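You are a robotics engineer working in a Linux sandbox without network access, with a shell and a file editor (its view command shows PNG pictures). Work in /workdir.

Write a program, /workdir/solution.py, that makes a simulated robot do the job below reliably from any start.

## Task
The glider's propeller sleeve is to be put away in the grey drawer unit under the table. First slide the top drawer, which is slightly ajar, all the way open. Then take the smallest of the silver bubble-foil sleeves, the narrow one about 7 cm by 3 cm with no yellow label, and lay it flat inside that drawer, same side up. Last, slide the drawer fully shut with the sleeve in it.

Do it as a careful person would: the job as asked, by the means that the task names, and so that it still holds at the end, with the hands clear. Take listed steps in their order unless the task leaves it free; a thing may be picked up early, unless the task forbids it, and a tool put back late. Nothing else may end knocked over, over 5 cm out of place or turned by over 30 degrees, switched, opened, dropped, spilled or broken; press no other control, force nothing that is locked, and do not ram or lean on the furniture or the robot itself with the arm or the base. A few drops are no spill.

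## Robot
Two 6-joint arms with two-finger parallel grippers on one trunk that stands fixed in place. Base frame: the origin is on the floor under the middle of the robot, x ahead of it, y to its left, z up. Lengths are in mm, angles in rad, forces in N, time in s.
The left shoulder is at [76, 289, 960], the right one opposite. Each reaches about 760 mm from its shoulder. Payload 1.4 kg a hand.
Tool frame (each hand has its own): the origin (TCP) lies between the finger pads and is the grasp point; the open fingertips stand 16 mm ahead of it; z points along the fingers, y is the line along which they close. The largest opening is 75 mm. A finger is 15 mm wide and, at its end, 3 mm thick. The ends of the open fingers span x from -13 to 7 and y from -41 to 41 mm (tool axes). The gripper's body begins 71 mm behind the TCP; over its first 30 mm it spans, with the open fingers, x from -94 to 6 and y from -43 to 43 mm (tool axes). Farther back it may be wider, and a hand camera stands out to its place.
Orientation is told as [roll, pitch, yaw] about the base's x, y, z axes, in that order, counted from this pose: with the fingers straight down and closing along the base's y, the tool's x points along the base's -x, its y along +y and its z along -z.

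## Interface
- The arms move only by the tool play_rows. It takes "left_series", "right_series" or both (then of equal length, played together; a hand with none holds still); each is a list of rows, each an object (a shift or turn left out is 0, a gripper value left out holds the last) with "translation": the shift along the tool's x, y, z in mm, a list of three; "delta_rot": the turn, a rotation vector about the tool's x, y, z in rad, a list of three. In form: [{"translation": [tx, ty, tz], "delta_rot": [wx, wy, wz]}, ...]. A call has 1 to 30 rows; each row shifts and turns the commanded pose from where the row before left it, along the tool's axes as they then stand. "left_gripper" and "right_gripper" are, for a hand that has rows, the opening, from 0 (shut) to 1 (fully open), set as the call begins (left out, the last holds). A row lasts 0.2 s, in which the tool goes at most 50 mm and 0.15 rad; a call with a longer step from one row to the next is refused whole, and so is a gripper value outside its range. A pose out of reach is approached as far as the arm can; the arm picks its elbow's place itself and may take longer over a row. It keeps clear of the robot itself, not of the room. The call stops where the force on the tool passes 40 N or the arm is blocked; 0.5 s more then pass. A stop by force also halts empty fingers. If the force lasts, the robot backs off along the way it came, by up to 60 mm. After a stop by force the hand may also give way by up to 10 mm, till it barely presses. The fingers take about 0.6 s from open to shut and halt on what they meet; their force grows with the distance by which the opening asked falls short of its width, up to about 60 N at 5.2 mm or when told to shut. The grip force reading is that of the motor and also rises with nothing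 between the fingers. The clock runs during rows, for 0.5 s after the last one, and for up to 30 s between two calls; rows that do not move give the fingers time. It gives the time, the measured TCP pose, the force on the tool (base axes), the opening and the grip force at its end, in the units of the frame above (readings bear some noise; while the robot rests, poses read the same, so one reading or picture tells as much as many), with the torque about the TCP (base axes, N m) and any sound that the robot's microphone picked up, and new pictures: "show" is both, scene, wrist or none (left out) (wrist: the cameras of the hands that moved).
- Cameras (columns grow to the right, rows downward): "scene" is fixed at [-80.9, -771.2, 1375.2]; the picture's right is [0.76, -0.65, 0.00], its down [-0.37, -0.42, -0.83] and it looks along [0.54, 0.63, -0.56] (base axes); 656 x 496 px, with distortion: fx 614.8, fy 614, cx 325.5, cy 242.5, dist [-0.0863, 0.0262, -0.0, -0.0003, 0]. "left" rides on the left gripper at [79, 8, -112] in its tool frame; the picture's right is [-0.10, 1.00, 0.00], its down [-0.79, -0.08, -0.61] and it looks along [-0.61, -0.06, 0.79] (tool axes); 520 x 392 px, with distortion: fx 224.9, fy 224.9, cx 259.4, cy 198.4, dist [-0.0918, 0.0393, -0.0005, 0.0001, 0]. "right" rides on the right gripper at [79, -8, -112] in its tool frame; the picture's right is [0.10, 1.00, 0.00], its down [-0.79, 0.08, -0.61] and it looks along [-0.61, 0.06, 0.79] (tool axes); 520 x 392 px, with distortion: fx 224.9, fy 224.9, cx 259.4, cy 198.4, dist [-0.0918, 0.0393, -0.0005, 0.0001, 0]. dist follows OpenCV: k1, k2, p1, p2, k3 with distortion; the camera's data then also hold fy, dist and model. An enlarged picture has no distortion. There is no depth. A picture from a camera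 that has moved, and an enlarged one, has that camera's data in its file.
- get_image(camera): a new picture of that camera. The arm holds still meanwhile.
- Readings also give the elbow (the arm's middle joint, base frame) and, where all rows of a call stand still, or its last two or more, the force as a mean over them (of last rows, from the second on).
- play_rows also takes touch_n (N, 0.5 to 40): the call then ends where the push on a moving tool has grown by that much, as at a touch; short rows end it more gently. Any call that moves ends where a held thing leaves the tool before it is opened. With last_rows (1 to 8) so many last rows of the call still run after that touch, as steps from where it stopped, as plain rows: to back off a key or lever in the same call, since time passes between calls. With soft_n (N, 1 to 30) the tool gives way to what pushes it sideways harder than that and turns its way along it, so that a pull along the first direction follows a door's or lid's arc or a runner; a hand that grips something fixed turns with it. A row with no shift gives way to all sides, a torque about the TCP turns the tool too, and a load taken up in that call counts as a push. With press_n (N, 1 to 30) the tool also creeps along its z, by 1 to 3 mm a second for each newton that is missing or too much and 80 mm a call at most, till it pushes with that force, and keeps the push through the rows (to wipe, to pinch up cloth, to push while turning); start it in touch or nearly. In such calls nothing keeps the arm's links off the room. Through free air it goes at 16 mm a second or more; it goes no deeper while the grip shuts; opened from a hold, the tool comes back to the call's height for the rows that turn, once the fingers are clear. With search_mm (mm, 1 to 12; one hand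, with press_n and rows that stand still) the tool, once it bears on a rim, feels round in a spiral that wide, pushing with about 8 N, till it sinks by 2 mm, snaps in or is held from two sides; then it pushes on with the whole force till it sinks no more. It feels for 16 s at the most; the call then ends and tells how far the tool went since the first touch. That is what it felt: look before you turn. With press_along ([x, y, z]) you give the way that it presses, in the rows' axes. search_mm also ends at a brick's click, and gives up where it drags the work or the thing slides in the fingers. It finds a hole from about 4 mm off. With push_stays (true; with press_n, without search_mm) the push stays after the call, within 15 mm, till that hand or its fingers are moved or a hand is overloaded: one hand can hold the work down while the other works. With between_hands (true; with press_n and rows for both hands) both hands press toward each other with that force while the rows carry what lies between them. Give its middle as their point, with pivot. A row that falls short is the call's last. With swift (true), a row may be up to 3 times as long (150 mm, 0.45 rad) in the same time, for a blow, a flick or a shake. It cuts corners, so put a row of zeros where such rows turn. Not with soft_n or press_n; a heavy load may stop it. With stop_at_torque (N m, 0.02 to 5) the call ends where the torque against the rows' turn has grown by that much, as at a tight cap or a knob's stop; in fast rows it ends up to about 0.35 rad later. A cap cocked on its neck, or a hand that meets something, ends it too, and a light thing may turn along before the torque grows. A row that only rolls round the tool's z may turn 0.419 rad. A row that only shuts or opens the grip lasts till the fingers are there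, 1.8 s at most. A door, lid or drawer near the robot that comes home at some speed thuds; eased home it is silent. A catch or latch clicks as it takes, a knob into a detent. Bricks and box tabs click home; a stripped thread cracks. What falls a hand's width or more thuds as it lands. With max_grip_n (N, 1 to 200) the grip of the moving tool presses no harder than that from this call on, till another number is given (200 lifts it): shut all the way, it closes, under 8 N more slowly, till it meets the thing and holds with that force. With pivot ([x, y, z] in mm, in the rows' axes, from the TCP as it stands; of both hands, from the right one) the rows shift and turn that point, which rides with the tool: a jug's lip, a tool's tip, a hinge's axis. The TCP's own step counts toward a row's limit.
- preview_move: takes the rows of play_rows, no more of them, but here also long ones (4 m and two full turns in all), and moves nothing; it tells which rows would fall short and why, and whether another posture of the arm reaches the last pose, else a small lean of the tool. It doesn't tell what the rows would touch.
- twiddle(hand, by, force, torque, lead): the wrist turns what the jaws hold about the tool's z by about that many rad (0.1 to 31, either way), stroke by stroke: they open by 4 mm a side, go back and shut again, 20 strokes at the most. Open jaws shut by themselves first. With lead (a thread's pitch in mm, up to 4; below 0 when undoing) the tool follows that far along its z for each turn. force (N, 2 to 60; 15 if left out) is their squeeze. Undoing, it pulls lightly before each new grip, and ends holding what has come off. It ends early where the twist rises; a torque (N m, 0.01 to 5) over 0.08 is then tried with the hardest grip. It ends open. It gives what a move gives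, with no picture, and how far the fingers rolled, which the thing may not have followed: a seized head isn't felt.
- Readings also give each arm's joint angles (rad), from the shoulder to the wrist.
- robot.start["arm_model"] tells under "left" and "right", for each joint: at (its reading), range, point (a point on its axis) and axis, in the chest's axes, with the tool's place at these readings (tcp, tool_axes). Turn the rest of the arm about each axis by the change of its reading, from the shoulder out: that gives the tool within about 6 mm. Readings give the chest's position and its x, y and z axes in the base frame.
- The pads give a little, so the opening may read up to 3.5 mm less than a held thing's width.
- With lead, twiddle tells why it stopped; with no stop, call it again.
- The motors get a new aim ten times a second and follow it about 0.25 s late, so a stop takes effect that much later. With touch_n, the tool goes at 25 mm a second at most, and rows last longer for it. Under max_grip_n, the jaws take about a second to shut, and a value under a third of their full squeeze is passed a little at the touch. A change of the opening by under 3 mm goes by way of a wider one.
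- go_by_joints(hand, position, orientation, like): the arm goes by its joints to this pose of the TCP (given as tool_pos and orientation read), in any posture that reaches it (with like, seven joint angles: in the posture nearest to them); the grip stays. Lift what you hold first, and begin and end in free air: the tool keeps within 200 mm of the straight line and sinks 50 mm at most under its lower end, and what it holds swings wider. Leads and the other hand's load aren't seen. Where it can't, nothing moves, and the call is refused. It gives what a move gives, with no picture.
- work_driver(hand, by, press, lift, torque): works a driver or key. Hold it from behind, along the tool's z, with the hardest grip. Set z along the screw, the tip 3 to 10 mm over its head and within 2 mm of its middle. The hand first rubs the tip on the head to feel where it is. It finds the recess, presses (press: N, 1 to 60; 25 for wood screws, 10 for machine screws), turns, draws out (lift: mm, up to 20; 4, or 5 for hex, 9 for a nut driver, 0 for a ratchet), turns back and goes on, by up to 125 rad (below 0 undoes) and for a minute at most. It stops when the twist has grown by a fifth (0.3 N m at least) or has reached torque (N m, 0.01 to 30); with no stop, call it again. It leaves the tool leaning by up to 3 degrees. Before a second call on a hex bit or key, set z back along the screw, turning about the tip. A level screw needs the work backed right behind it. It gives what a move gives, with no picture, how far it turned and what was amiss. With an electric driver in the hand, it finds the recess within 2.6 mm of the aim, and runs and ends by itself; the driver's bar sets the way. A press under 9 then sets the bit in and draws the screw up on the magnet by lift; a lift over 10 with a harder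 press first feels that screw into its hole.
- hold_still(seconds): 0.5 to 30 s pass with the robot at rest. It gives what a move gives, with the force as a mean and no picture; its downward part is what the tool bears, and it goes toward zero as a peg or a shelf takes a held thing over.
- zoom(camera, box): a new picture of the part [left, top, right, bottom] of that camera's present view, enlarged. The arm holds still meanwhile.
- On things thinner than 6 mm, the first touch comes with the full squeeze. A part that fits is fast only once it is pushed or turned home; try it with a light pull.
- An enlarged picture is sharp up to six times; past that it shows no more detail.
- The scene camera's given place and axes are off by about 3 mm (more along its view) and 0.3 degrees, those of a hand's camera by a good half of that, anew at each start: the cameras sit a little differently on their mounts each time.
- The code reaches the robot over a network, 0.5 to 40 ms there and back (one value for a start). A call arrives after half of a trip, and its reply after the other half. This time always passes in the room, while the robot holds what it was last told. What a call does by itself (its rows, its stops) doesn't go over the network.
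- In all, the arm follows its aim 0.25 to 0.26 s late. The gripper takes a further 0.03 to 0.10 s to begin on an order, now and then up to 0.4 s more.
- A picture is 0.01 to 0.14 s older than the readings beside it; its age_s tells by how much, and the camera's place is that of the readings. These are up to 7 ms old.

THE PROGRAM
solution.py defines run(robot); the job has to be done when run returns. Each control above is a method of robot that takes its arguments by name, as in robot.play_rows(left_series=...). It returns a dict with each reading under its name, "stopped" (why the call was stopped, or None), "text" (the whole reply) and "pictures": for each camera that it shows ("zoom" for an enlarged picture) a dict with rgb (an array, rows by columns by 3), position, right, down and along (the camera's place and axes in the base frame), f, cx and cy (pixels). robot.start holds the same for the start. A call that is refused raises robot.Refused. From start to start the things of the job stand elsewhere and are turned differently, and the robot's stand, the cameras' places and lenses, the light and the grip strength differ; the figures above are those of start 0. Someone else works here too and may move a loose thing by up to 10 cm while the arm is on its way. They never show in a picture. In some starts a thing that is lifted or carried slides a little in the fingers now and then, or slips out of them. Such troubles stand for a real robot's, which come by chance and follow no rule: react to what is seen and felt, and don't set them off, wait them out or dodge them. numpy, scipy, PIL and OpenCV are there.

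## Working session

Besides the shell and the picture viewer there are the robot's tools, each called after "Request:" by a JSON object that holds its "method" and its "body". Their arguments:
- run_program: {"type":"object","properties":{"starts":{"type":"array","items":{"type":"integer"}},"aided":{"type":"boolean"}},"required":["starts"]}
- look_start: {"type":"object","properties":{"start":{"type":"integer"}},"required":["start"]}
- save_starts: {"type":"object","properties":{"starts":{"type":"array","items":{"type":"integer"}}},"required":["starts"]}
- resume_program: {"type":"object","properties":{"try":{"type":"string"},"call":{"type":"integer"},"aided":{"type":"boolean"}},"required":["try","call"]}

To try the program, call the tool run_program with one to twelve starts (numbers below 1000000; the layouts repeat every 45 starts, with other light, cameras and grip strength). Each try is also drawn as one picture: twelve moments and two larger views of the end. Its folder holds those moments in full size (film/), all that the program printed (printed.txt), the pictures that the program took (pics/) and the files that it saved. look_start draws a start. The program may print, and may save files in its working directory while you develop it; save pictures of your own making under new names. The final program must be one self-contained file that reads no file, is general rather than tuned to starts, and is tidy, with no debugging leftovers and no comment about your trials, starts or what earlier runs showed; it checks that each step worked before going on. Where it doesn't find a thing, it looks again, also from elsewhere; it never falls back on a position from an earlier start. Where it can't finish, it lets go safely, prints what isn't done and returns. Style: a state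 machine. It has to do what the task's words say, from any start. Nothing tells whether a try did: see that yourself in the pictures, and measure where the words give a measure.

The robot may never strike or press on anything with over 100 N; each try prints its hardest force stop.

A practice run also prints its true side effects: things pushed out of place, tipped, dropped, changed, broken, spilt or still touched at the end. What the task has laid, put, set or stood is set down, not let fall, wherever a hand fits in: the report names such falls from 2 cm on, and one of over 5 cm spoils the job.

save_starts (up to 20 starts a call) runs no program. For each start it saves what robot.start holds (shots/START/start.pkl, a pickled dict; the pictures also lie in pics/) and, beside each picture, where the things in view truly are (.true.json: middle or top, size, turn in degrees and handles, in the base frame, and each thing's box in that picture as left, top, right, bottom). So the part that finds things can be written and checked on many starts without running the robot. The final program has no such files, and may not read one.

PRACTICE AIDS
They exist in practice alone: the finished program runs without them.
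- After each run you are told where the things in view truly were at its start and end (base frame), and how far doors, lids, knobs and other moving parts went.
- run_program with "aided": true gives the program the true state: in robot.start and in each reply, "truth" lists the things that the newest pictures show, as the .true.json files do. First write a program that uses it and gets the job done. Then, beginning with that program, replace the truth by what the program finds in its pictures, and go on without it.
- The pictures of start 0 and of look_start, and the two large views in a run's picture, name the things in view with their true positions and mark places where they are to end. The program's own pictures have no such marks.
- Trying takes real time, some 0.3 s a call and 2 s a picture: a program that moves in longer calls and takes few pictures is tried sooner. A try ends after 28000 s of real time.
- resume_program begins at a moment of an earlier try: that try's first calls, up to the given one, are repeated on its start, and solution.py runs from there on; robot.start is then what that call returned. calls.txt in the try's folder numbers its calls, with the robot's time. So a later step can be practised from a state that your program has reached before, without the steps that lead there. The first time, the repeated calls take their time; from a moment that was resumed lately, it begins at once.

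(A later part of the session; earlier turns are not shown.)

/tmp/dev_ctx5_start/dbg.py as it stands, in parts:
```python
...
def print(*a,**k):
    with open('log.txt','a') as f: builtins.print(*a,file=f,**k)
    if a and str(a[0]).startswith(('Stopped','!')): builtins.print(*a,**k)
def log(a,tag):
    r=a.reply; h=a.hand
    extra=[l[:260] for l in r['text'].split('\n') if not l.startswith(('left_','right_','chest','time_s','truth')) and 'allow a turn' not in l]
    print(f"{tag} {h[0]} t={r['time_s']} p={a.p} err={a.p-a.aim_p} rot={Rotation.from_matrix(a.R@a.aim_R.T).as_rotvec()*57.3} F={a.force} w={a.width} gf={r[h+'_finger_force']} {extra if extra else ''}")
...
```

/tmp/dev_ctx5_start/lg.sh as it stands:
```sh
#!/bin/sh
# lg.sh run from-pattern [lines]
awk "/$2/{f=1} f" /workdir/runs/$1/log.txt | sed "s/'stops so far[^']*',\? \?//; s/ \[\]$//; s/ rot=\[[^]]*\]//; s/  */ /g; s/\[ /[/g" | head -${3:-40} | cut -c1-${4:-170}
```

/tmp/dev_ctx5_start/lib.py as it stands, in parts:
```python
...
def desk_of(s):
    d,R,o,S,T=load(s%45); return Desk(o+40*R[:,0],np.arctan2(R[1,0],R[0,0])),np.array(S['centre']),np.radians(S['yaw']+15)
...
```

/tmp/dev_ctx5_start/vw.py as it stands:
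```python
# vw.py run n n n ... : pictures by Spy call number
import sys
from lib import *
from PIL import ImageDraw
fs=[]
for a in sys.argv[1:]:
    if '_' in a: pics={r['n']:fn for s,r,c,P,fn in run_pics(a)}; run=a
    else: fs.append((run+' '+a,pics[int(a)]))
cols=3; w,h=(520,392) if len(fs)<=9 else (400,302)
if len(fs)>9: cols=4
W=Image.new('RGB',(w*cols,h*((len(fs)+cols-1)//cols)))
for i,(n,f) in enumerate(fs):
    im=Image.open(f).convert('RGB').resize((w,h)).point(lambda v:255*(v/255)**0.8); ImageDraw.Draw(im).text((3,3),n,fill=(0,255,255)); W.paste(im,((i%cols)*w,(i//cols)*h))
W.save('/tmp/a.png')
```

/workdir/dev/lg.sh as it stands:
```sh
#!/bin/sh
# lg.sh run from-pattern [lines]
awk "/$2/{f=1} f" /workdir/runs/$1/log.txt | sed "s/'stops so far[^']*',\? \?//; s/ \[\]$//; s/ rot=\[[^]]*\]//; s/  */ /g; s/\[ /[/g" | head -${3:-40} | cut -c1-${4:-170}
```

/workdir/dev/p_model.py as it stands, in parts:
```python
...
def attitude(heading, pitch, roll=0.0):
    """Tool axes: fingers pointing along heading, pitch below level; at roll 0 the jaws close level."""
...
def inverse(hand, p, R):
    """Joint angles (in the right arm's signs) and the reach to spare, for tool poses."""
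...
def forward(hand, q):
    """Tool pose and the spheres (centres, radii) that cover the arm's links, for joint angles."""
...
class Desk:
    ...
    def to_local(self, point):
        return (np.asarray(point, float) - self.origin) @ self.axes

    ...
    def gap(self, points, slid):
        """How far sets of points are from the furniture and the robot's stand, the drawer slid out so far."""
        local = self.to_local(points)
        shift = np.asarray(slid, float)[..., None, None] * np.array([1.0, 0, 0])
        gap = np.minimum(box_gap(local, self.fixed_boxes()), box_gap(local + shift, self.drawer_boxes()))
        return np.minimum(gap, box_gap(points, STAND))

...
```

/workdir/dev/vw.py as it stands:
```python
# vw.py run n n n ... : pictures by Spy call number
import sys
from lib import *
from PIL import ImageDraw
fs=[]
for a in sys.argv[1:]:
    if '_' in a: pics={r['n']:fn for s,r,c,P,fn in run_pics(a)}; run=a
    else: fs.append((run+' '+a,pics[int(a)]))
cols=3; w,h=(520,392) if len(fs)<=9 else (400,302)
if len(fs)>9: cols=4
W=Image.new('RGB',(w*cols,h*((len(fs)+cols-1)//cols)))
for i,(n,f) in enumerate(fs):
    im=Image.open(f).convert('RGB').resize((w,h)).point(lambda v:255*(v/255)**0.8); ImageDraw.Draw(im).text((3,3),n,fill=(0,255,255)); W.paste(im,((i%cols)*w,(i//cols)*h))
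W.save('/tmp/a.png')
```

Request:
{"method": "run_program", "body": {"starts": [99,109,112,113,114,115,117,118], "aided": true}}

```text
start 99: the program ran to its end; ended at 286 s after 169 calls; force stops 0; side effects: prop sleeve was dropped, not set down; padded propeller sleeve was let fall 24 cm into its place; picture: runs/027_start99/film.png
truly, at the start (base frame, mm): top table drawer unit drawer middle [787.0, -90.0, 588.0], slid to 40.0 (shut 0.0, open 445.0); padded propeller sleeve middle [607.0, 190.0, 804.0], turned -34.0 degrees
truly, at the end (base frame, mm): top table drawer unit drawer middle [390.0, -90.0, 588.0], slid to 437.3 (shut 0.0, open 445.0); padded propeller sleeve middle [566.0, 32.0, 583.0], turned -174.0 degrees; top table drawer unit drawer inside top [451.0, -90.0, 578.0], turned -90.0 degrees
truly, parts that move: top table drawer unit drawer slides from 0 (shut) to 445 (open) mm: 40 at the start, 40 to 445 on the way, 437.3 at the end; second table drawer unit drawer slides from 0 (shut) to 445 (open) mm: 0 at the start, 0 to 0 on the way, 0 at the end; third table drawer unit drawer slides from 0 (shut) to 445 (open) mm: 0 at the start, 0 to 0 on the way, 0 at the end; calibrate button slides from 0 (shut) to 2 (open) mm: -0 at the start, -0 to -0 on the way, -0 at the end; throttle stick turns from -28 (shut) to 28 (open) degrees: -28 at the start, -28 to -28 on the way, -28 at the end; transmitter power switch slides from 0 (shut) to 12 (open) mm: 0 at the start, 0 to 0 on the way, 0 at the end; aileron stick turns from -28 (shut) to 28 (open) degrees: -0 at the start, -0 to -0 on the way, -0 at the end; rate switch turns from -18 (shut) to 18 (open) degrees: -18 at the start, -18 to -18 on the way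, -18 at the end
Stopped: the sleeve is out of reach. Not done: lay the sleeve in the drawer; shut the drawer.
! surv open4 insp find appr touc pick lay_ <thud> [DROP 1.7 [-50. 112. 849.]] find appr touc2 pick appr2 touc appr2 touc pick appr find appr

start 109: the program ran to its end; ended at 217 s after 128 calls; force stops 0; side effects: prop sleeve was dropped, not set down; padded propeller sleeve was let fall 16 cm into its place; picture: runs/027_start109/film.png
truly, at the start (base frame, mm): top table drawer unit drawer middle [691.0, 352.0, 588.0], slid to 40.0 (shut 0.0, open 445.0); padded propeller sleeve middle [380.0, 559.0, 804.0], turned 95.0 degrees
truly, at the end (base frame, mm): top table drawer unit drawer middle [719.0, 380.0, 588.0], slid to 0.0 (shut 0.0, open 445.0); padded propeller sleeve middle [664.0, 507.0, 583.0], turned 68.0 degrees
truly, parts that move: top table drawer unit drawer slides from 0 (shut) to 445 (open) mm: 40 at the start, 0 to 445 on the way, 0 at the end; second table drawer unit drawer slides from 0 (shut) to 445 (open) mm: 0 at the start, 0 to 0 on the way, 0 at the end; third table drawer unit drawer slides from 0 (shut) to 445 (open) mm: 0 at the start, 0 to 0 on the way, 0 at the end; calibrate button slides from 0 (shut) to 2 (open) mm: -0 at the start, -0 to -0 on the way, -0 at the end; throttle stick turns from -28 (shut) to 28 (open) degrees: -28 at the start, -28 to -28 on the way, -28 at the end; transmitter power switch slides from 0 (shut) to 12 (open) mm: 0 at the start, 0 to 0 on the way, 0 at the end; rate switch turns from -18 (shut) to 18 (open) degrees: -18 at the start, -18 to -18 on the way, -18 at the end; aileron stick turns from -28 (shut) to 28 (open) degrees: -0 at the start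, -0 to -0 on the way, -0 at the end
! surv open2 insp find appr touc pick lay_ <thud> [DROP 3.3 [-169.  125.  762.]] find appr touc pick lay_ chec shut2 <click> fini [short]

start 112: the program ran to its end; ended at 232 s after 152 calls; force stops 0; side effects: none; picture: runs/027_start112/film.png
truly, at the start (base frame, mm): top table drawer unit drawer middle [787.0, -90.0, 588.0], slid to 40.0 (shut 0.0, open 445.0); padded propeller sleeve middle [616.0, 253.0, 804.0], turned 4.0 degrees
truly, at the end (base frame, mm): top table drawer unit drawer middle [827.0, -90.0, 588.0], slid to 0.0 (shut 0.0, open 445.0); padded propeller sleeve middle [897.0, 42.0, 583.0], turned -18.0 degrees; vice screw bar middle [80.0, 655.0, 896.0], turned to -0.0 degrees (shut 0.0, open 200.0); vice jaw middle [80.0, 730.0, 920.0], slid to -0.0 (shut 0.0, open 80.0)
truly, parts that move: top table drawer unit drawer slides from 0 (shut) to 445 (open) mm: 40 at the start, 0 to 445 on the way, 0 at the end; vice screw bar turns from 0 (shut) to 200 (open) degrees: -0 at the start, -0 to -0 on the way, -0 at the end; vice jaw slides from 0 (shut) to 80 (open) mm: -0 at the start, -0 to -0 on the way, -0 at the end; second table drawer unit drawer slides from 0 (shut) to 445 (open) mm: 0 at the start, 0 to 0 on the way, 0 at the end; third table drawer unit drawer slides from 0 (shut) to 445 (open) mm: 0 at the start, 0 to 0 on the way, 0 at the end; calibrate button slides from 0 (shut) to 2 (open) mm: -0 at the start, -0 to -0 on the way, -0 at the end; throttle stick turns from -28 (shut) to 28 (open) degrees: -28 at the start, -28 to -28 on the way, -28 at the end; transmitter power switch slides from 0 (shut) to 12 (open) mm: 0 at the start, 0 to 0 on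 the way, 0 at the end
! surv open3 [short] open [short] insp find appr touc pick lay_ [DROP 0.8 [ -3. 167. 851.]] find appr touc pick lay_ chec shut3 <click> fini

start 113: the program ran to its end; ended at 162 s after 103 calls; force stops 0; side effects: prop sleeve was dropped, not set down; padded propeller sleeve was let fall 25 cm into its place; picture: runs/027_start113/film.png
truly, at the start (base frame, mm): top table drawer unit drawer middle [787.0, -90.0, 588.0], slid to 40.0 (shut 0.0, open 445.0); padded propeller sleeve middle [590.0, 228.0, 804.0], turned 120.0 degrees
truly, at the end (base frame, mm): top table drawer unit drawer middle [382.0, -90.0, 588.0], slid to 445.0 (shut 0.0, open 445.0); padded propeller sleeve middle [521.0, 25.0, 583.0], turned -89.0 degrees; top table drawer unit drawer inside top [443.0, -90.0, 578.0], turned -90.0 degrees
truly, parts that move: top table drawer unit drawer slides from 0 (shut) to 445 (open) mm: 40 at the start, 39.7 to 445 on the way, 445 at the end; second table drawer unit drawer slides from 0 (shut) to 445 (open) mm: 0 at the start, 0 to 0 on the way, 0 at the end; third table drawer unit drawer slides from 0 (shut) to 445 (open) mm: 0 at the start, 0 to 0 on the way, 0 at the end; calibrate button slides from 0 (shut) to 2 (open) mm: -0 at the start, -0 to -0 on the way, -0 at the end; throttle stick turns from -28 (shut) to 28 (open) degrees: -28 at the start, -28 to -28 on the way, -28 at the end; transmitter power switch slides from 0 (shut) to 12 (open) mm: 0 at the start, 0 to 0 on the way, 0 at the end; aileron stick turns from -28 (shut) to 28 (open) degrees: -0 at the start, -0 to -0 on the way, -0 at the end; rate switch turns from -18 (shut) to 18 (open) degrees: -18 at the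 start, -18 to -18 on the way, -18 at the end
Stopped: the sleeve is out of reach. Not done: lay the sleeve in the drawer; shut the drawer.
! surv open4 insp find appr touc pick lay_ <thud> [DROP 1.4 [-30. 113. 840.]] find appr

start 114: the program ran to its end; ended at 239 s after 135 calls; force stops 0; side effects: prop sleeve was dropped, not set down; padded propeller sleeve was let fall 24 cm into its place; picture: runs/027_start114/film.png
truly, at the start (base frame, mm): top table drawer unit drawer middle [762.0, 352.0, 588.0], slid to 40.0 (shut 0.0, open 445.0); padded propeller sleeve middle [404.0, 497.0, 804.0], turned 85.0 degrees
truly, at the end (base frame, mm): top table drawer unit drawer middle [790.0, 380.0, 588.0], slid to 0.0 (shut 0.0, open 445.0); padded propeller sleeve middle [777.0, 509.0, 583.0], turned 73.0 degrees; vice screw bar middle [-265.0, 378.0, 896.0], turned to -0.0 degrees (shut 0.0, open 200.0)
truly, parts that move: top table drawer unit drawer slides from 0 (shut) to 445 (open) mm: 40 at the start, 0 to 445 on the way, 0 at the end; vice screw bar turns from 0 (shut) to 200 (open) degrees: -0 at the start, -0 to -0 on the way, -0 at the end; second table drawer unit drawer slides from 0 (shut) to 445 (open) mm: 0 at the start, 0 to 0 on the way, 0 at the end; calibrate button slides from 0 (shut) to 2 (open) mm: -0 at the start, -0 to -0 on the way, -0 at the end; third table drawer unit drawer slides from 0 (shut) to 445 (open) mm: 0 at the start, 0 to 0 on the way, 0 at the end; throttle stick turns from -28 (shut) to 28 (open) degrees: -28 at the start, -28 to -28 on the way, -28 at the end; transmitter power switch slides from 0 (shut) to 12 (open) mm: 0 at the start, 0 to 0 on the way, 0 at the end; aileron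 stick turns from -28 (shut) to 28 (open) degrees: -0 at the start, -0 to -0 on the way, -0 at the end
! surv open2 insp find appr touc pick lay_ <thud> [DROP 2.1 [-89. 107. 839.]] find appr touc appr touc pick lay_ chec shut2 <click> fini

start 115: the program ran to its end; ended at 209 s after 120 calls; force stops 0; side effects: prop sleeve was dropped, not set down; padded propeller sleeve was let fall 16 cm into its place; picture: runs/027_start115/film.png
truly, at the start (base frame, mm): top table drawer unit drawer middle [726.0, 316.0, 588.0], slid to 40.0 (shut 0.0, open 445.0); padded propeller sleeve middle [482.0, 501.0, 804.0], turned 81.0 degrees; calibrate button middle [632.0, 519.0, 842.0], slid to -0.0 (shut 0.0, open 2.0)
truly, at the end (base frame, mm): top table drawer unit drawer middle [755.0, 345.0, 588.0], slid to 0.0 (shut 0.0, open 445.0); padded propeller sleeve middle [700.0, 467.0, 583.0], turned 68.0 degrees
truly, parts that move: top table drawer unit drawer slides from 0 (shut) to 445 (open) mm: 40 at the start, 0 to 445 on the way, 0 at the end; calibrate button slides from 0 (shut) to 2 (open) mm: -0 at the start, -0 to -0 on the way, -0 at the end; second table drawer unit drawer slides from 0 (shut) to 445 (open) mm: 0 at the start, 0 to 0 on the way, 0 at the end; third table drawer unit drawer slides from 0 (shut) to 445 (open) mm: 0 at the start, 0 to 0 on the way, 0 at the end; throttle stick turns from -28 (shut) to 28 (open) degrees: -28 at the start, -28 to -28 on the way, -28 at the end; transmitter power switch slides from 0 (shut) to 12 (open) mm: 0 at the start, 0 to 0 on the way, 0 at the end; aileron stick turns from -28 (shut) to 28 (open) degrees: -0 at the start, -0 to -0 on the way, -0 at the end; rate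 switch turns from -18 (shut) to 18 (open) degrees: -18 at the start, -18 to -18 on the way, -18 at the end
! surv open2 [short] insp find appr touc pick lay_ <thud> [DROP 3.3 [-168.  147.  760.]] find appr touc pick lay_ chec shut2 <click> fini

start 117: the program ran to its end; ended at 181 s after 111 calls; force stops 0; side effects: prop sleeve was dropped, not set down; padded propeller sleeve was let fall 22 cm into its place; picture: runs/027_start117/film.png
truly, at the start (base frame, mm): top table drawer unit drawer middle [797.0, 387.0, 588.0], slid to 40.0 (shut 0.0, open 445.0); padded propeller sleeve middle [459.0, 499.0, 804.0], turned 75.0 degrees
truly, at the end (base frame, mm): top table drawer unit drawer middle [825.0, 415.0, 588.0], slid to 0.0 (shut 0.0, open 445.0); padded propeller sleeve middle [779.0, 547.0, 583.0], turned 71.0 degrees; vice screw bar middle [-230.0, 414.0, 896.0], turned to -0.0 degrees (shut 0.0, open 200.0)
truly, parts that move: top table drawer unit drawer slides from 0 (shut) to 445 (open) mm: 40 at the start, 0 to 445 on the way, 0 at the end; vice screw bar turns from 0 (shut) to 200 (open) degrees: -0 at the start, -0 to -0 on the way, -0 at the end; second table drawer unit drawer slides from 0 (shut) to 445 (open) mm: 0 at the start, 0 to 0 on the way, 0 at the end; third table drawer unit drawer slides from 0 (shut) to 445 (open) mm: 0 at the start, 0 to 0 on the way, 0 at the end; calibrate button slides from 0 (shut) to 2 (open) mm: -0 at the start, -0 to -0 on the way, -0 at the end; throttle stick turns from -28 (shut) to 28 (open) degrees: -28 at the start, -28 to -28 on the way, -28 at the end; transmitter power switch slides from 0 (shut) to 12 (open) mm: 0 at the start, 0 to 0 on the way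, 0 at the end; aileron stick turns from -28 (shut) to 28 (open) degrees: -0 at the start, -0 to -0 on the way, -0 at the end
! surv open [short]2 insp find appr touc pick lay_ <thud> [DROP 2.6 [-118.  110.  821.]] find appr touc pick lay_ chec shut2 <click> fini

start 118: the program ran to its end; ended at 246 s after 166 calls; force stops 1, the hardest at 40 N; side effects: none; picture: runs/027_start118/film.png
truly, at the start (base frame, mm): top table drawer unit drawer middle [837.0, -140.0, 588.0], slid to 40.0 (shut 0.0, open 445.0); padded propeller sleeve middle [698.0, 178.0, 804.0], turned 4.0 degrees
truly, at the end (base frame, mm): top table drawer unit drawer middle [877.0, -140.0, 588.0], slid to 0.0 (shut 0.0, open 445.0); padded propeller sleeve middle [892.0, 22.0, 583.0], turned 25.0 degrees
truly, parts that move: top table drawer unit drawer slides from 0 (shut) to 445 (open) mm: 40 at the start, 0 to 445 on the way, 0 at the end; second table drawer unit drawer slides from 0 (shut) to 445 (open) mm: 0 at the start, 0 to 0 on the way, 0 at the end; third table drawer unit drawer slides from 0 (shut) to 445 (open) mm: 0 at the start, 0 to 0 on the way, 0 at the end; calibrate button slides from 0 (shut) to 2 (open) mm: -0 at the start, -0 to -0 on the way, -0 at the end; throttle stick turns from -28 (shut) to 28 (open) degrees: -28 at the start, -28 to -28 on the way, -28 at the end; transmitter power switch slides from 0 (shut) to 12 (open) mm: 0 at the start, 0 to 0 on the way, 0 at the end; aileron stick turns from -28 (shut) to 28 (open) degrees: -0 at the start, -0 to -0 on the way, -0 at the end; servo tester switch slides from 0 (shut) to 12 (open) mm: 0 at the start, 0 to 0 on the way, 0 at the end
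! surv open [STOP the arm was bloc] open2 [short] open insp find appr touc2 pick lay_ [DROP 0.1 [ 38. 311. 860.]] find appr touc pick lay_ chec shut2 <click> fini
```

```bash
cd /workdir/dev && ./lg.sh 027_start118 "== open" 42 230; echo; awk '/== lay_down/{f=1} f' /workdir/runs/027_start99/log.txt | grep -v "^  [0-9]*r " | cut -c1-130 | head -70
```

```text
== open_drawer slid 40
 plan_stroke handle right 40->260 False head -0 pitch 55 roll -90
 22r r t=11.9 p=[565.3 -156.7 659.7] err=[-1.8 -4.5 1.4] F=[-5.1 -2.8 4.4] w=36.0 gf=0.0 
 pic 6 hold_handle ['right'] ([698.0, 178.0, 804.0], 19.0, 0) 40.0
 find_ridge 2.0
 9r r t=15.4 p=[607.4 -151.5 612.6] err=[-1.5 0.9 10.5] F=[1.2 0.4 -0.3] w=36.0 gf=0.1 ['the right forearm leant on something, up to 12 N', 'stopped in row 9 (right hand): the arm was blocked; the commanded pose is now the measure
 1r r t=16.2 p=[607.3 -151.3 612.4] err=[-0.1 0.2 -0.2] F=[0.4 -0.3 -0.2] w=36.0 gf=0.0
 6r r t=17.9 p=[563.3 -155.4 660.4] err=[-3.9 -4.1 -9.5] F=[4.4 1.5 -5.2] w=36.0 gf=0.0
== open_drawer slid 40
 plan_stroke handle right 40->260 False head -0 pitch 55 roll -90
 2r r t=19.8 p=[571.1 -112. 666.3] err=[3.9 0.2 8. ] F=[-4.1 -3.8 3.4] w=36.0 gf=0.2
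 pic 13 hold_handle ['right'] ([698.0, 178.0, 804.0], 19.0, 0) 40.0
 find_ridge -2.0
 10r r t=23.4 p=[607.3 -110.7 606.5] err=[1.6 1.7 6.6] F=[-14.1 -6.6 8.6] w=36.0 gf=0.0 ['the right forearm leant on something, up to 10 N', ]
 1r r t=25.4 p=[604.2 -111. 604.5] err=[-1.5 1.4 4.6] F=[-8.2 -2.9 6.4] w=10.6 gf=32.9 ['the right forearm leant on something, up to 14 N', ]
 1r r t=26.1 p=[604.4 -111. 604.8] err=[-2.5 1.4 4.1] F=[-6.1 -0.7 3.8] w=10.6 gf=32.6 ['the right forearm leant on something, up to 9 N', ]
 5r r t=27.6 p=[600.7 -107.4 605.6] err=[13.8 4.9 4.9] F=[6.9 3.8 0.4] w=10.6 gf=33.2 ['the right forearm leant on something, up to 9 N', ]
 16r r t=31.4 p=[402.8 -106.7 604.5] err=[15.9 4.8 3.8] F=[5.1 0. 0.5] w=10.6 gf=33.1
 2r r t=32.3 p=[404. -108.9 604.3] err=[4.4 2.6 3.6] F=[-3.1 -2.4 1.2] w=10.6 gf=33.4
 1r r t=33.2 p=[400.7 -112.3 602.5] err=[1.1 -0.8 1.8] F=[-1.8 -0.3 0.1] w=35.6 gf=0.0
 5r r t=34.8 p=[359.4 -111.9 655.2] err=[-0.1 -0.5 -2.8] F=[2. 1. -5.2] w=35.6 gf=0.1
== open_drawer slid 240
 plan_stroke wall right 240->445 True head -0 pitch 60 roll 0
 22r r t=40.0 p=[498.3 -388.4 686.3] err=[-2.6 0.5 5.7] F=[-4.6 1. 3. ] w=65.7 gf=0.1
 pic 24 hold_wall ['right'] ([698.0, 178.0, 804.0], 19.0, 0) 236.7
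 find_ridge 5.0
 8r r t=43.1 p=[539.3 -385.9 625.5] err=[3.4 -1.8 5.5] F=[-6.5 1.4 4.1] w=65.7 gf=0.2
 1r r t=46.0 p=[538.8 -379. 624.3] err=[2.9 5.1 4.3] F=[-2.5 1.9 2.4] w=12.9 gf=33.0
 1r r t=46.7 p=[539. -378.4 624.5] err=[3.1 0.6 4.5] F=[-0.4 1.1 2.8] w=12.5 gf=32.7
 5r r t=48.2 p=[535. -378.2 625.4] err=[19.1 0.7 5.4] F=[7.7 1.2 0.1] w=12.5 gf=31.0
 13r r t=51.3 p=[376.8 -380. 624.2] err=[20.5 -1.7 4.2] F=[5.1 3.4 -0.1] w=12.2 gf=29.9
 1r r t=52.1 p=[370.6 -380.2 624.4] err=[20.3 -2. 4.4] F=[5.5 3.1 0.5] w=12.2 gf=30.4
 1r r t=52.8 p=[363.6 -380.4 624.5] err=[19.3 -2.2 4.5] F=[4.5 3.1 -0.9] w=12.5 gf=30.3
 1r r t=53.5 p=[358.7 -380.4 624. ] err=[20.4 -2.2 4. ] F=[5.7 3.3 -0.2] w=12.5 gf=30.7
 1r r t=54.2 p=[351.1 -381. 624.4] err=[18.8 -2.8 4.4] F=[5.7 4.5 -1.6] w=12.5 gf=30.8
 1r r t=55.0 p=[344.1 -380.8 624.4] err=[17.8 -2.6 4.4] F=[5. 2.6 -0.7] w=12.5 gf=31.1
 1r r t=55.7 p=[338.8 -380.8 624.4] err=[18.5 -2.7 4.4] F=[5.2 2.7 -0.3] w=12.5 gf=30.9
 1r r t=56.4 p=[333. -380.9 624.4] err=[18.7 -2.8 4.4] F=[6.1 3.5 -0.3] w=12.5 gf=30.8
 1r r t=57.1 p=[326.9 -381.1 624.4] err=[18.6 -3. 4.4] F=[6.3 3.6 0.3] w=12.5 gf=30.7
 1r r t=57.9 p=[322.6 -381.3 624.4] err=[20.3 -3.2 4.4] F=[8.4 3.1 0.5] w=12.5 gf=31.0
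 1r r t=58.6 p=[321.9 -381.5 624.3] err=[25.6 -3.5 4.3] F=[9.8 4.3 -0.3] w=12.5 gf=31.3
 1r r t=59.3 p=[321.5 -381.9 624.4] err=[31.2 -3.9 4.4] F=[12.6 3.7 -4.2] w=12.5 gf=32.2

== lay_down slid 445
    plan_carry 51 spots; [294.4 128.1 595.5] head -23 pitch 66 roll 0
== find_sleeve slid 445
  pic 89 find_sleeve ['scene'] ([534.0, 14.0, 583.0], 191.0, 0) 445.0
    match_sleeve 0.59 [ 570.3 -355.4  804.5] 112 elev 41
  pic 90 find_sleeve ['scene'] ([534.0, 14.0, 583.0], 191.0, 0) 445.0
    match_sleeve 0.59 [ 570.3 -355.4  804.5] 112 elev 41
  pic 93 find_sleeve ['right'] ([534.0, 14.0, 583.0], 191.0, 0) 445.0
    true_turn [ 1.  -1.4 -0.5]
    match_sleeve 0.43 [532.9   5.8 582. ] 15 elev 57
  pic 96 find_sleeve ['right'] ([534.0, 14.0, 583.0], 191.0, 0) 445.0
    true_turn [ 1.6 -0.9 -0.8]
    match_sleeve 0.74 [535.9  10.3 582. ] 15 elev 62
== approach slid 445
    plan_grasp left [523.4   8.1 593.9] head 3 pitch 46 roll 0
  pic 101 approach ['left'] ([534.0, 14.0, 583.0], 191.0, 0) 445.0
    match_sleeve 0.56 [531.4   4.3 582. ] 15 elev 36
    match_sleeve 0.55 [531.9   4.8 582. ] 15 elev 36
    fuse [533.8   4.8 582. ]
    jaw tilt -0.4 sag -5
== touch_down slid 445
  pic 106 touch_down ['left'] ([535.0, 14.0, 583.0], 191.0, 0) 444.1
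    jaw tilt 0.1 sag -5
    match_sleeve 0.50 [505.9  14.5 582. ] 30 elev 17
    match_sleeve 0.45 [508.9  14.4 582. ] 30 elev 17
== touch_down slid 445
  pic 113 touch_down ['left'] ([536.0, 14.0, 583.0], 191.0, 0) 443.1
    jaw tilt 0.2 sag -5
    match_sleeve 0.42 [435.9  18.4 582. ] 157 elev 26
    match_sleeve 0.35 [501.8   9.  582. ] 7 elev 15
== pick_up slid 445
== approach slid 445
    plan_grasp right [504.4  12.5 593.9] head 24 pitch 46 roll 0
  pic 122 approach ['right'] ([551.0, 24.0, 583.0], 193.0, 0) 440.5
    match_sleeve 0.52 [535.9  14.3 582. ] 15 elev 33
    match_sleeve 0.53 [534.9  14.8 582. ] 7 elev 33
    fuse [522.9   9.6 582. ]
    jaw tilt 0.1 sag -4
== approach slid 445
    plan_grasp left [518.1   9.  593.9] head 7 pitch 46 roll 0
  pic 126 approach ['left'] ([551.0, 24.0, 583.0], 193.0, 0) 440.5
    match_sleeve 0.54 [546.9   9.4 582. ] 7 elev 32
    match_sleeve 0.50 [548.9   9.9 582. ] 7 elev 32
    fuse [534.3   8.7 582. ]
    jaw tilt 0.2 sag -4
== touch_down slid 445
  pic 131 touch_down ['left'] ([552.0, 24.0, 583.0], 193.0, 0) 439.7
    jaw tilt -0.8 sag -4
    match_sleeve 0.47 [506.3  15.4 582. ] 112 elev 18
    match_sleeve 0.47 [509.3   7.9 582. ] 120 elev 18
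== approach slid 445
    plan_grasp right [505.4  10.8 593.9] head -36 pitch 46 roll 0
  pic 137 approach ['right'] ([552.0, 24.0, 583.0], 193.0, 0) 439.7
    match_sleeve 0.64 [540.8  15.2 582. ] 22 elev 33
    fuse [528.4  21.1 582. ]
    jaw tilt 0.1 sag -4
== approach slid 445
    plan_grasp right [516.2  17.2 593.9] head 10 pitch 46 roll 0
  pic 140 approach ['right'] ([552.0, 24.0, 583.0], 193.0, 0) 439.7
    match_sleeve 0.62 [538.9  15.  582. ] 30 elev 34
    fuse [534.1  14.2 582. ]
    jaw tilt 0.8 sag -6
== touch_down slid 445
  pic 147 touch_down ['right'] ([554.0, 24.0, 583.0], 193.0, 0) 437.4
    jaw tilt -0.7 sag -6
    match_sleeve 0.47 [524.1   8.8 582. ] 105 elev 15
    match_sleeve 0.47 [524.1   8.8 582. ] 105 elev 15
== pick_up slid 445
== approach slid 445
    plan_grasp right [522.4   9.3 593.9] head 12 pitch 46 roll 0
```

```bash
cd /workdir/dev && python3 - <<'E'
import glob,re
for f in sorted(glob.glob('/workdir/runs/02[3-7]*/log.txt')):
    st='';pl='';out={}
    for l in open(f):
        if l.startswith('=='): st=l.split()[1]
        if 'plan_stroke' in l or 'plan_grasp' in l or 'plan_rake' in l: pl=l.strip()[5:70]
        if 'find_desk' in l: d=l.strip()[10:]
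        for m in re.finditer(r'the (\w+) ([\w ]+?) leant on ([\w \']+), up to (\d+)',l):
            k=(st,pl,m[2],m[3]); out[k]=max(out.get(k,0),int(m[4]))
    for k,v in out.items(): print(f.split('/')[3],d,k,v)
E
python3 vw.py 027_start99 96 101 106 113 122 137
```

```text
026_start90 [ 637.5 -129.6    0. ] -0.2 ('open_drawer', 'stroke wall right 245->445 True head -0 pitch 60 roll 0', 'forearm', 'something') 7
027_start112 [595.9 -89.9   0. ] -0.2 ('shut_drawer', 'stroke wall left 445->245 False head -0 pitch 60 roll 0', 'forearm', 'something') 6
027_start113 [594.1 -94.1   0. ] -0.0 ('open_drawer', 'stroke handle right 40->220 False head -0 pitch 55 roll -90', 'forearm', 'something') 21
027_start118 [ 647.2 -152.5    0. ] -0.2 ('open_drawer', 'stroke handle right 40->260 False head -0 pitch 55 roll -90', 'forearm', 'something') 14
```

View /tmp/a.png

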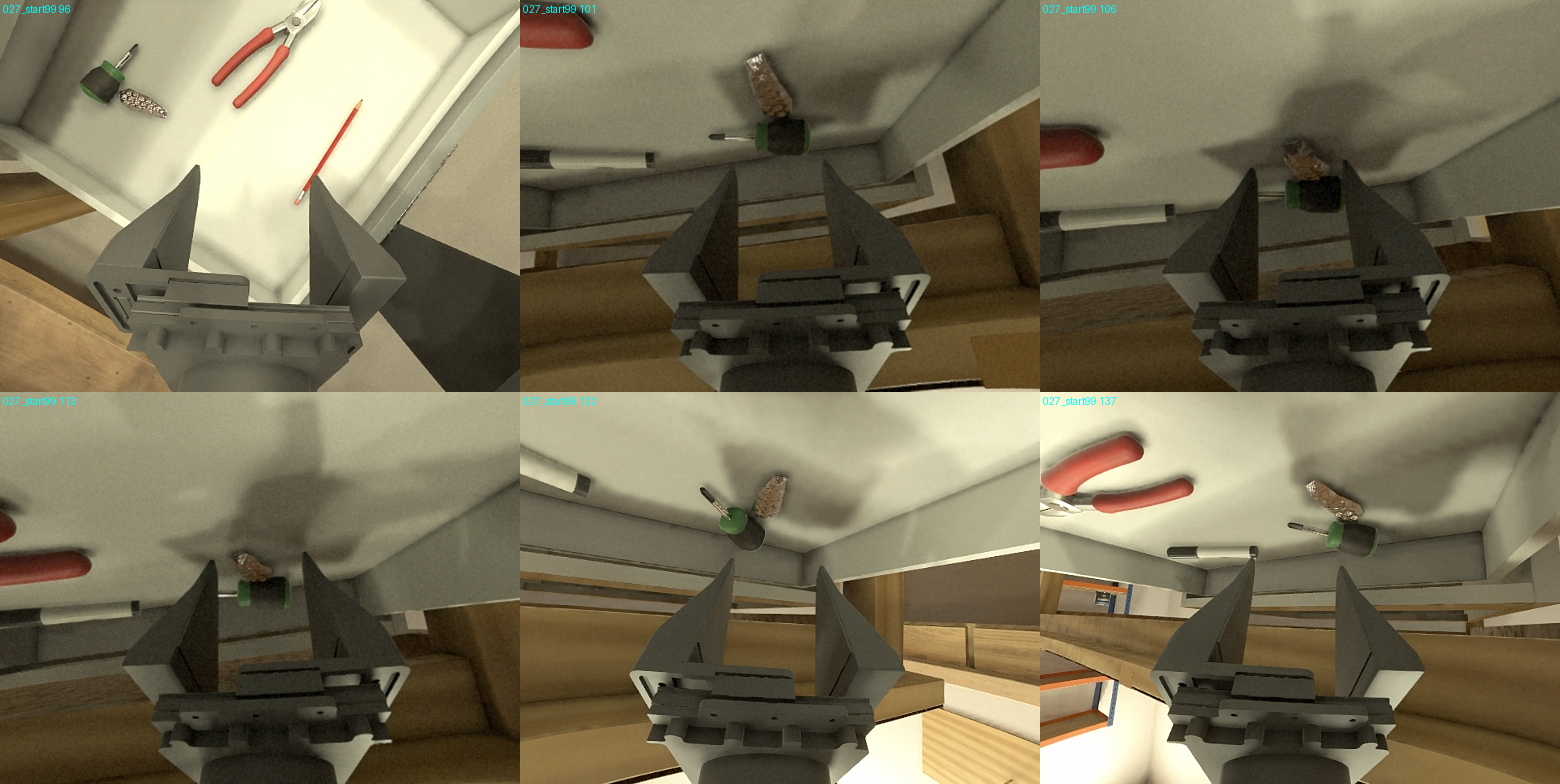

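```bash
cd /workdir/dev && grep -B2 -A1 leant /workdir/runs/027_start113/log.txt /workdir/runs/027_start112/log.txt -h | sed "s/'stops so far[^']*',\? \?//; s/ \[\]$//; s/  */ /g; s/\[ /[/g" | cut -c1-200; cat > t_lean.py <<'E'
from lib import *
np.set_printoptions(precision=1,suppress=True,linewidth=200)
def rep(s,hand,p,R,slid,w=36):
    desk=desk_of(s)[0]; q=inverse(hand,np.array(p,float),R)[0]; P,R,c,r=forward(hand,q)
    g=desk.gap(c[None],np.array([slid]))[0]-r
    print(s,desk.origin,'q',q*57.3,'slack',inverse(hand,np.array(p,float),R)[1]); print('  gaps',g); print('  local',desk.to_local(c[[9,12,13,14]]).round().tolist(), c[[10,11]].round().tolist())
rep(118,'right',[607.4,-151.5,612.6],attitude(0,np.radians(55),np.radians(-90)),40)
rep(118,'right',[604.2,-111,604.5],attitude(0,np.radians(55),np.radians(-90)),40)
E
python3 t_lean.py; ls /workdir/runs/027_start118/film /workdir/runs/027_start113/film; python3 vw.py 027_start118 6 13 027_start113 6
```

```text
 pic 6 hold_handle ['right'] ([590.0, 228.0, 804.0], 135.0, 0) 40.0
 find_ridge 4.0
 8r r t=15.4 p=[555.8 -89.4 611.2] err=[-1.6 4.7 7.9] rot=[0.5 -0.8 -0.1] F=[-11.4 -7.4 7.6] w=35.9 gf=0.1 ['the right forearm leant on something, up to 21 N']
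 1r r t=17.0 p=[553.3 -90.2 608.4] err=[-4.1 3.9 5.1] rot=[-0.9 0.3 1.5] F=[-6.5 -3.7 6.3] w=11.1 gf=36.6 ['the right forearm leant on something, up to 14 N']
 1r r t=17.7 p=[553.3 -90.2 608.4] err=[-3.7 3.9 5.4] rot=[-0.9 0.3 1.5] F=[-6.8 -2.3 5.2] w=11.1 gf=36.9 
--
 1r l t=188.4 p=[311.2 136.7 622.8] err=[4.5 -0.8 2.8] rot=[-1.2 -0.2 0.5] F=[-2.3 2.7 1.7] w=11.9 gf=34.8 
 5r l t=190.0 p=[323.8 138.4 622.6] err=[-2.9 1. 2.6] rot=[-0.9 0.4 1. ] F=[-6. 2.1 5.2] w=12.2 gf=34.7 
 14r l t=193.3 p=[497.2 141. 622.3] err=[-9.5 4.2 2.3] rot=[-0.1 2.5 0.8] F=[-10.8 4.4 8.7] w=12.2 gf=34.8 ['the left forearm leant on something, up to 5 N']
 1r l t=194.0 p=[496.9 139.3 623. ] err=[-2.2 2.4 3. ] rot=[-0.3 2. 0.7] F=[2.2 -0.3 3.7] w=12.2 gf=34.5 ['the left forearm leant on something, up to 6 N']
 1r l t=195.1 p=[501.5 138. 623.9] err=[2.4 1.1 3.9] rot=[-0.3 0.5 0.4] F=[-2.9 1. 2.6] w=65.8 gf=0.1 
118 [ 642. -140.    0.] q [ 23.1  81.9  69.4  -4.1  77.  -70.8] slack 59.65991677680347
  gaps [ 71.4  77.   85.9 103.9 128.2 219.  219.9 190.7 160.8 133.3 154.3 212.7  95.1  79.3  19.5]
  local [[-188.0, 8.0, 854.0], [-167.0, 17.0, 811.0], [-149.0, 24.0, 781.0], [-87.0, 51.0, 779.0]] [[319.0, -190.0, 997.0], [367.0, -169.0, 1026.0]]
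118 [ 642. -140.    0.] q [ 27.5  86.4  60.7   1.   74.7 -66.9] slack 42.64432657202764
  gaps [ 67.3  69.8  75.   89.8 111.6 204.  208.3 189.8 160.4 133.4 135.3 193.5  95.7  81.3  23.7]
  local [[-191.0, 43.0, 844.0], [-168.0, 55.0, 803.0], [-151.0, 64.0, 774.0], [-92.0, 95.0, 770.0]] [[312.0, -169.0, 976.0], [356.0, -146.0, 1009.0]]
/workdir/runs/027_start113/film:
00_0s.png
01_12s.png
02_23s.png
03_43s.png
04_61s.png
05_72s.png
06_90s.png
07_95s.png
08_109s.png
09_131s.png
10_137s.png
11_162s.png

/workdir/runs/027_start118/film:
00_0s.png
01_12s.png
02_40s.png
03_56s.png
04_75s.png
05_91s.png
06_106s.png
07_128s.png
08_146s.png
09_166s.png
10_211s.png
11_246s.png
```

View /workdir/runs/027_start118/film.png

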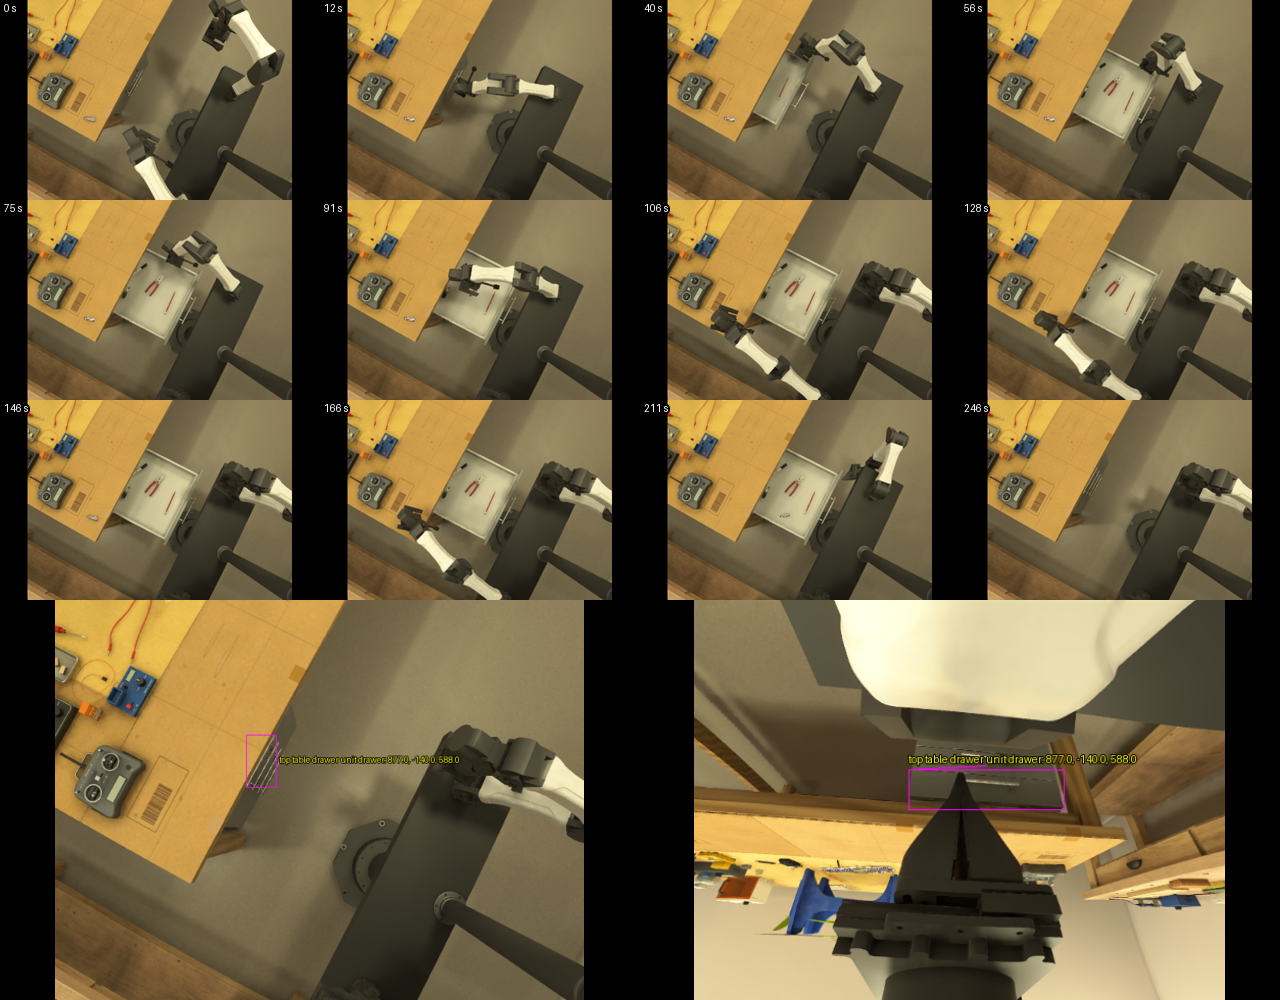

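```bash
cd /workdir/dev && cat >> t_lean.py <<'E'
rep(113,'right',[555.8,-89.4,611.2],attitude(0,np.radians(55),np.radians(-90)),40)
rep(112,'left',[497.2,141,622.3],attitude(0,np.radians(60),0),260)
E
python3 t_lean.py | tail -6; python3 - <<'E'
from PIL import Image
a=Image.open('/workdir/runs/027_start118/film/01_12s.png').convert('RGB'); b=Image.open('/workdir/runs/027_start113/film/01_12s.png').convert('RGB'); print(a.size)
W=Image.new('RGB',(1500,600))
W.paste(a.crop((220,110,470,310)).resize((750,600),Image.LANCZOS).point(lambda v:255*(v/255)**0.6),(0,0)); W.paste(b.crop((220,110,470,310)).resize((750,600),Image.LANCZOS).point(lambda v:255*(v/255)**0.6),(750,0)); W.save('/tmp/a.png')
E
```

```text
113 [592. -90.   0.] q [ 32.5  79.6  75.6  -5.7  72.1 -62.5] slack 73.22195918342783
  gaps [ 73.6  80.7  89.  104.1 124.8 196.8 191.6 181.1 152.4 126.6 146.2 198.9  91.7  78.2  23.6]
  local [[-181.0, 14.0, 855.0], [-163.0, 25.0, 811.0], [-148.0, 34.0, 781.0], [-92.0, 70.0, 775.0]] [[296.0, -150.0, 1008.0], [342.0, -121.0, 1033.0]]
112 [592. -90.   0.] q [-22.1  65.3  97.8 -11.2 100.8 -19.3] slack 132.54118545817266
  gaps [ 86.1 102.6 120.4 143.7 171.1 235.6 221.3 210.9 179.9 151.  199.7 247.8 109.7  88.6  28.4]
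  local [[-185.0, 249.0, 900.0], [-172.0, 244.0, 853.0], [-157.0, 238.0, 823.0], [-95.0, 213.0, 814.0]] [[301.0, 202.0, 1070.0], [354.0, 181.0, 1088.0]]
(640, 400)
```

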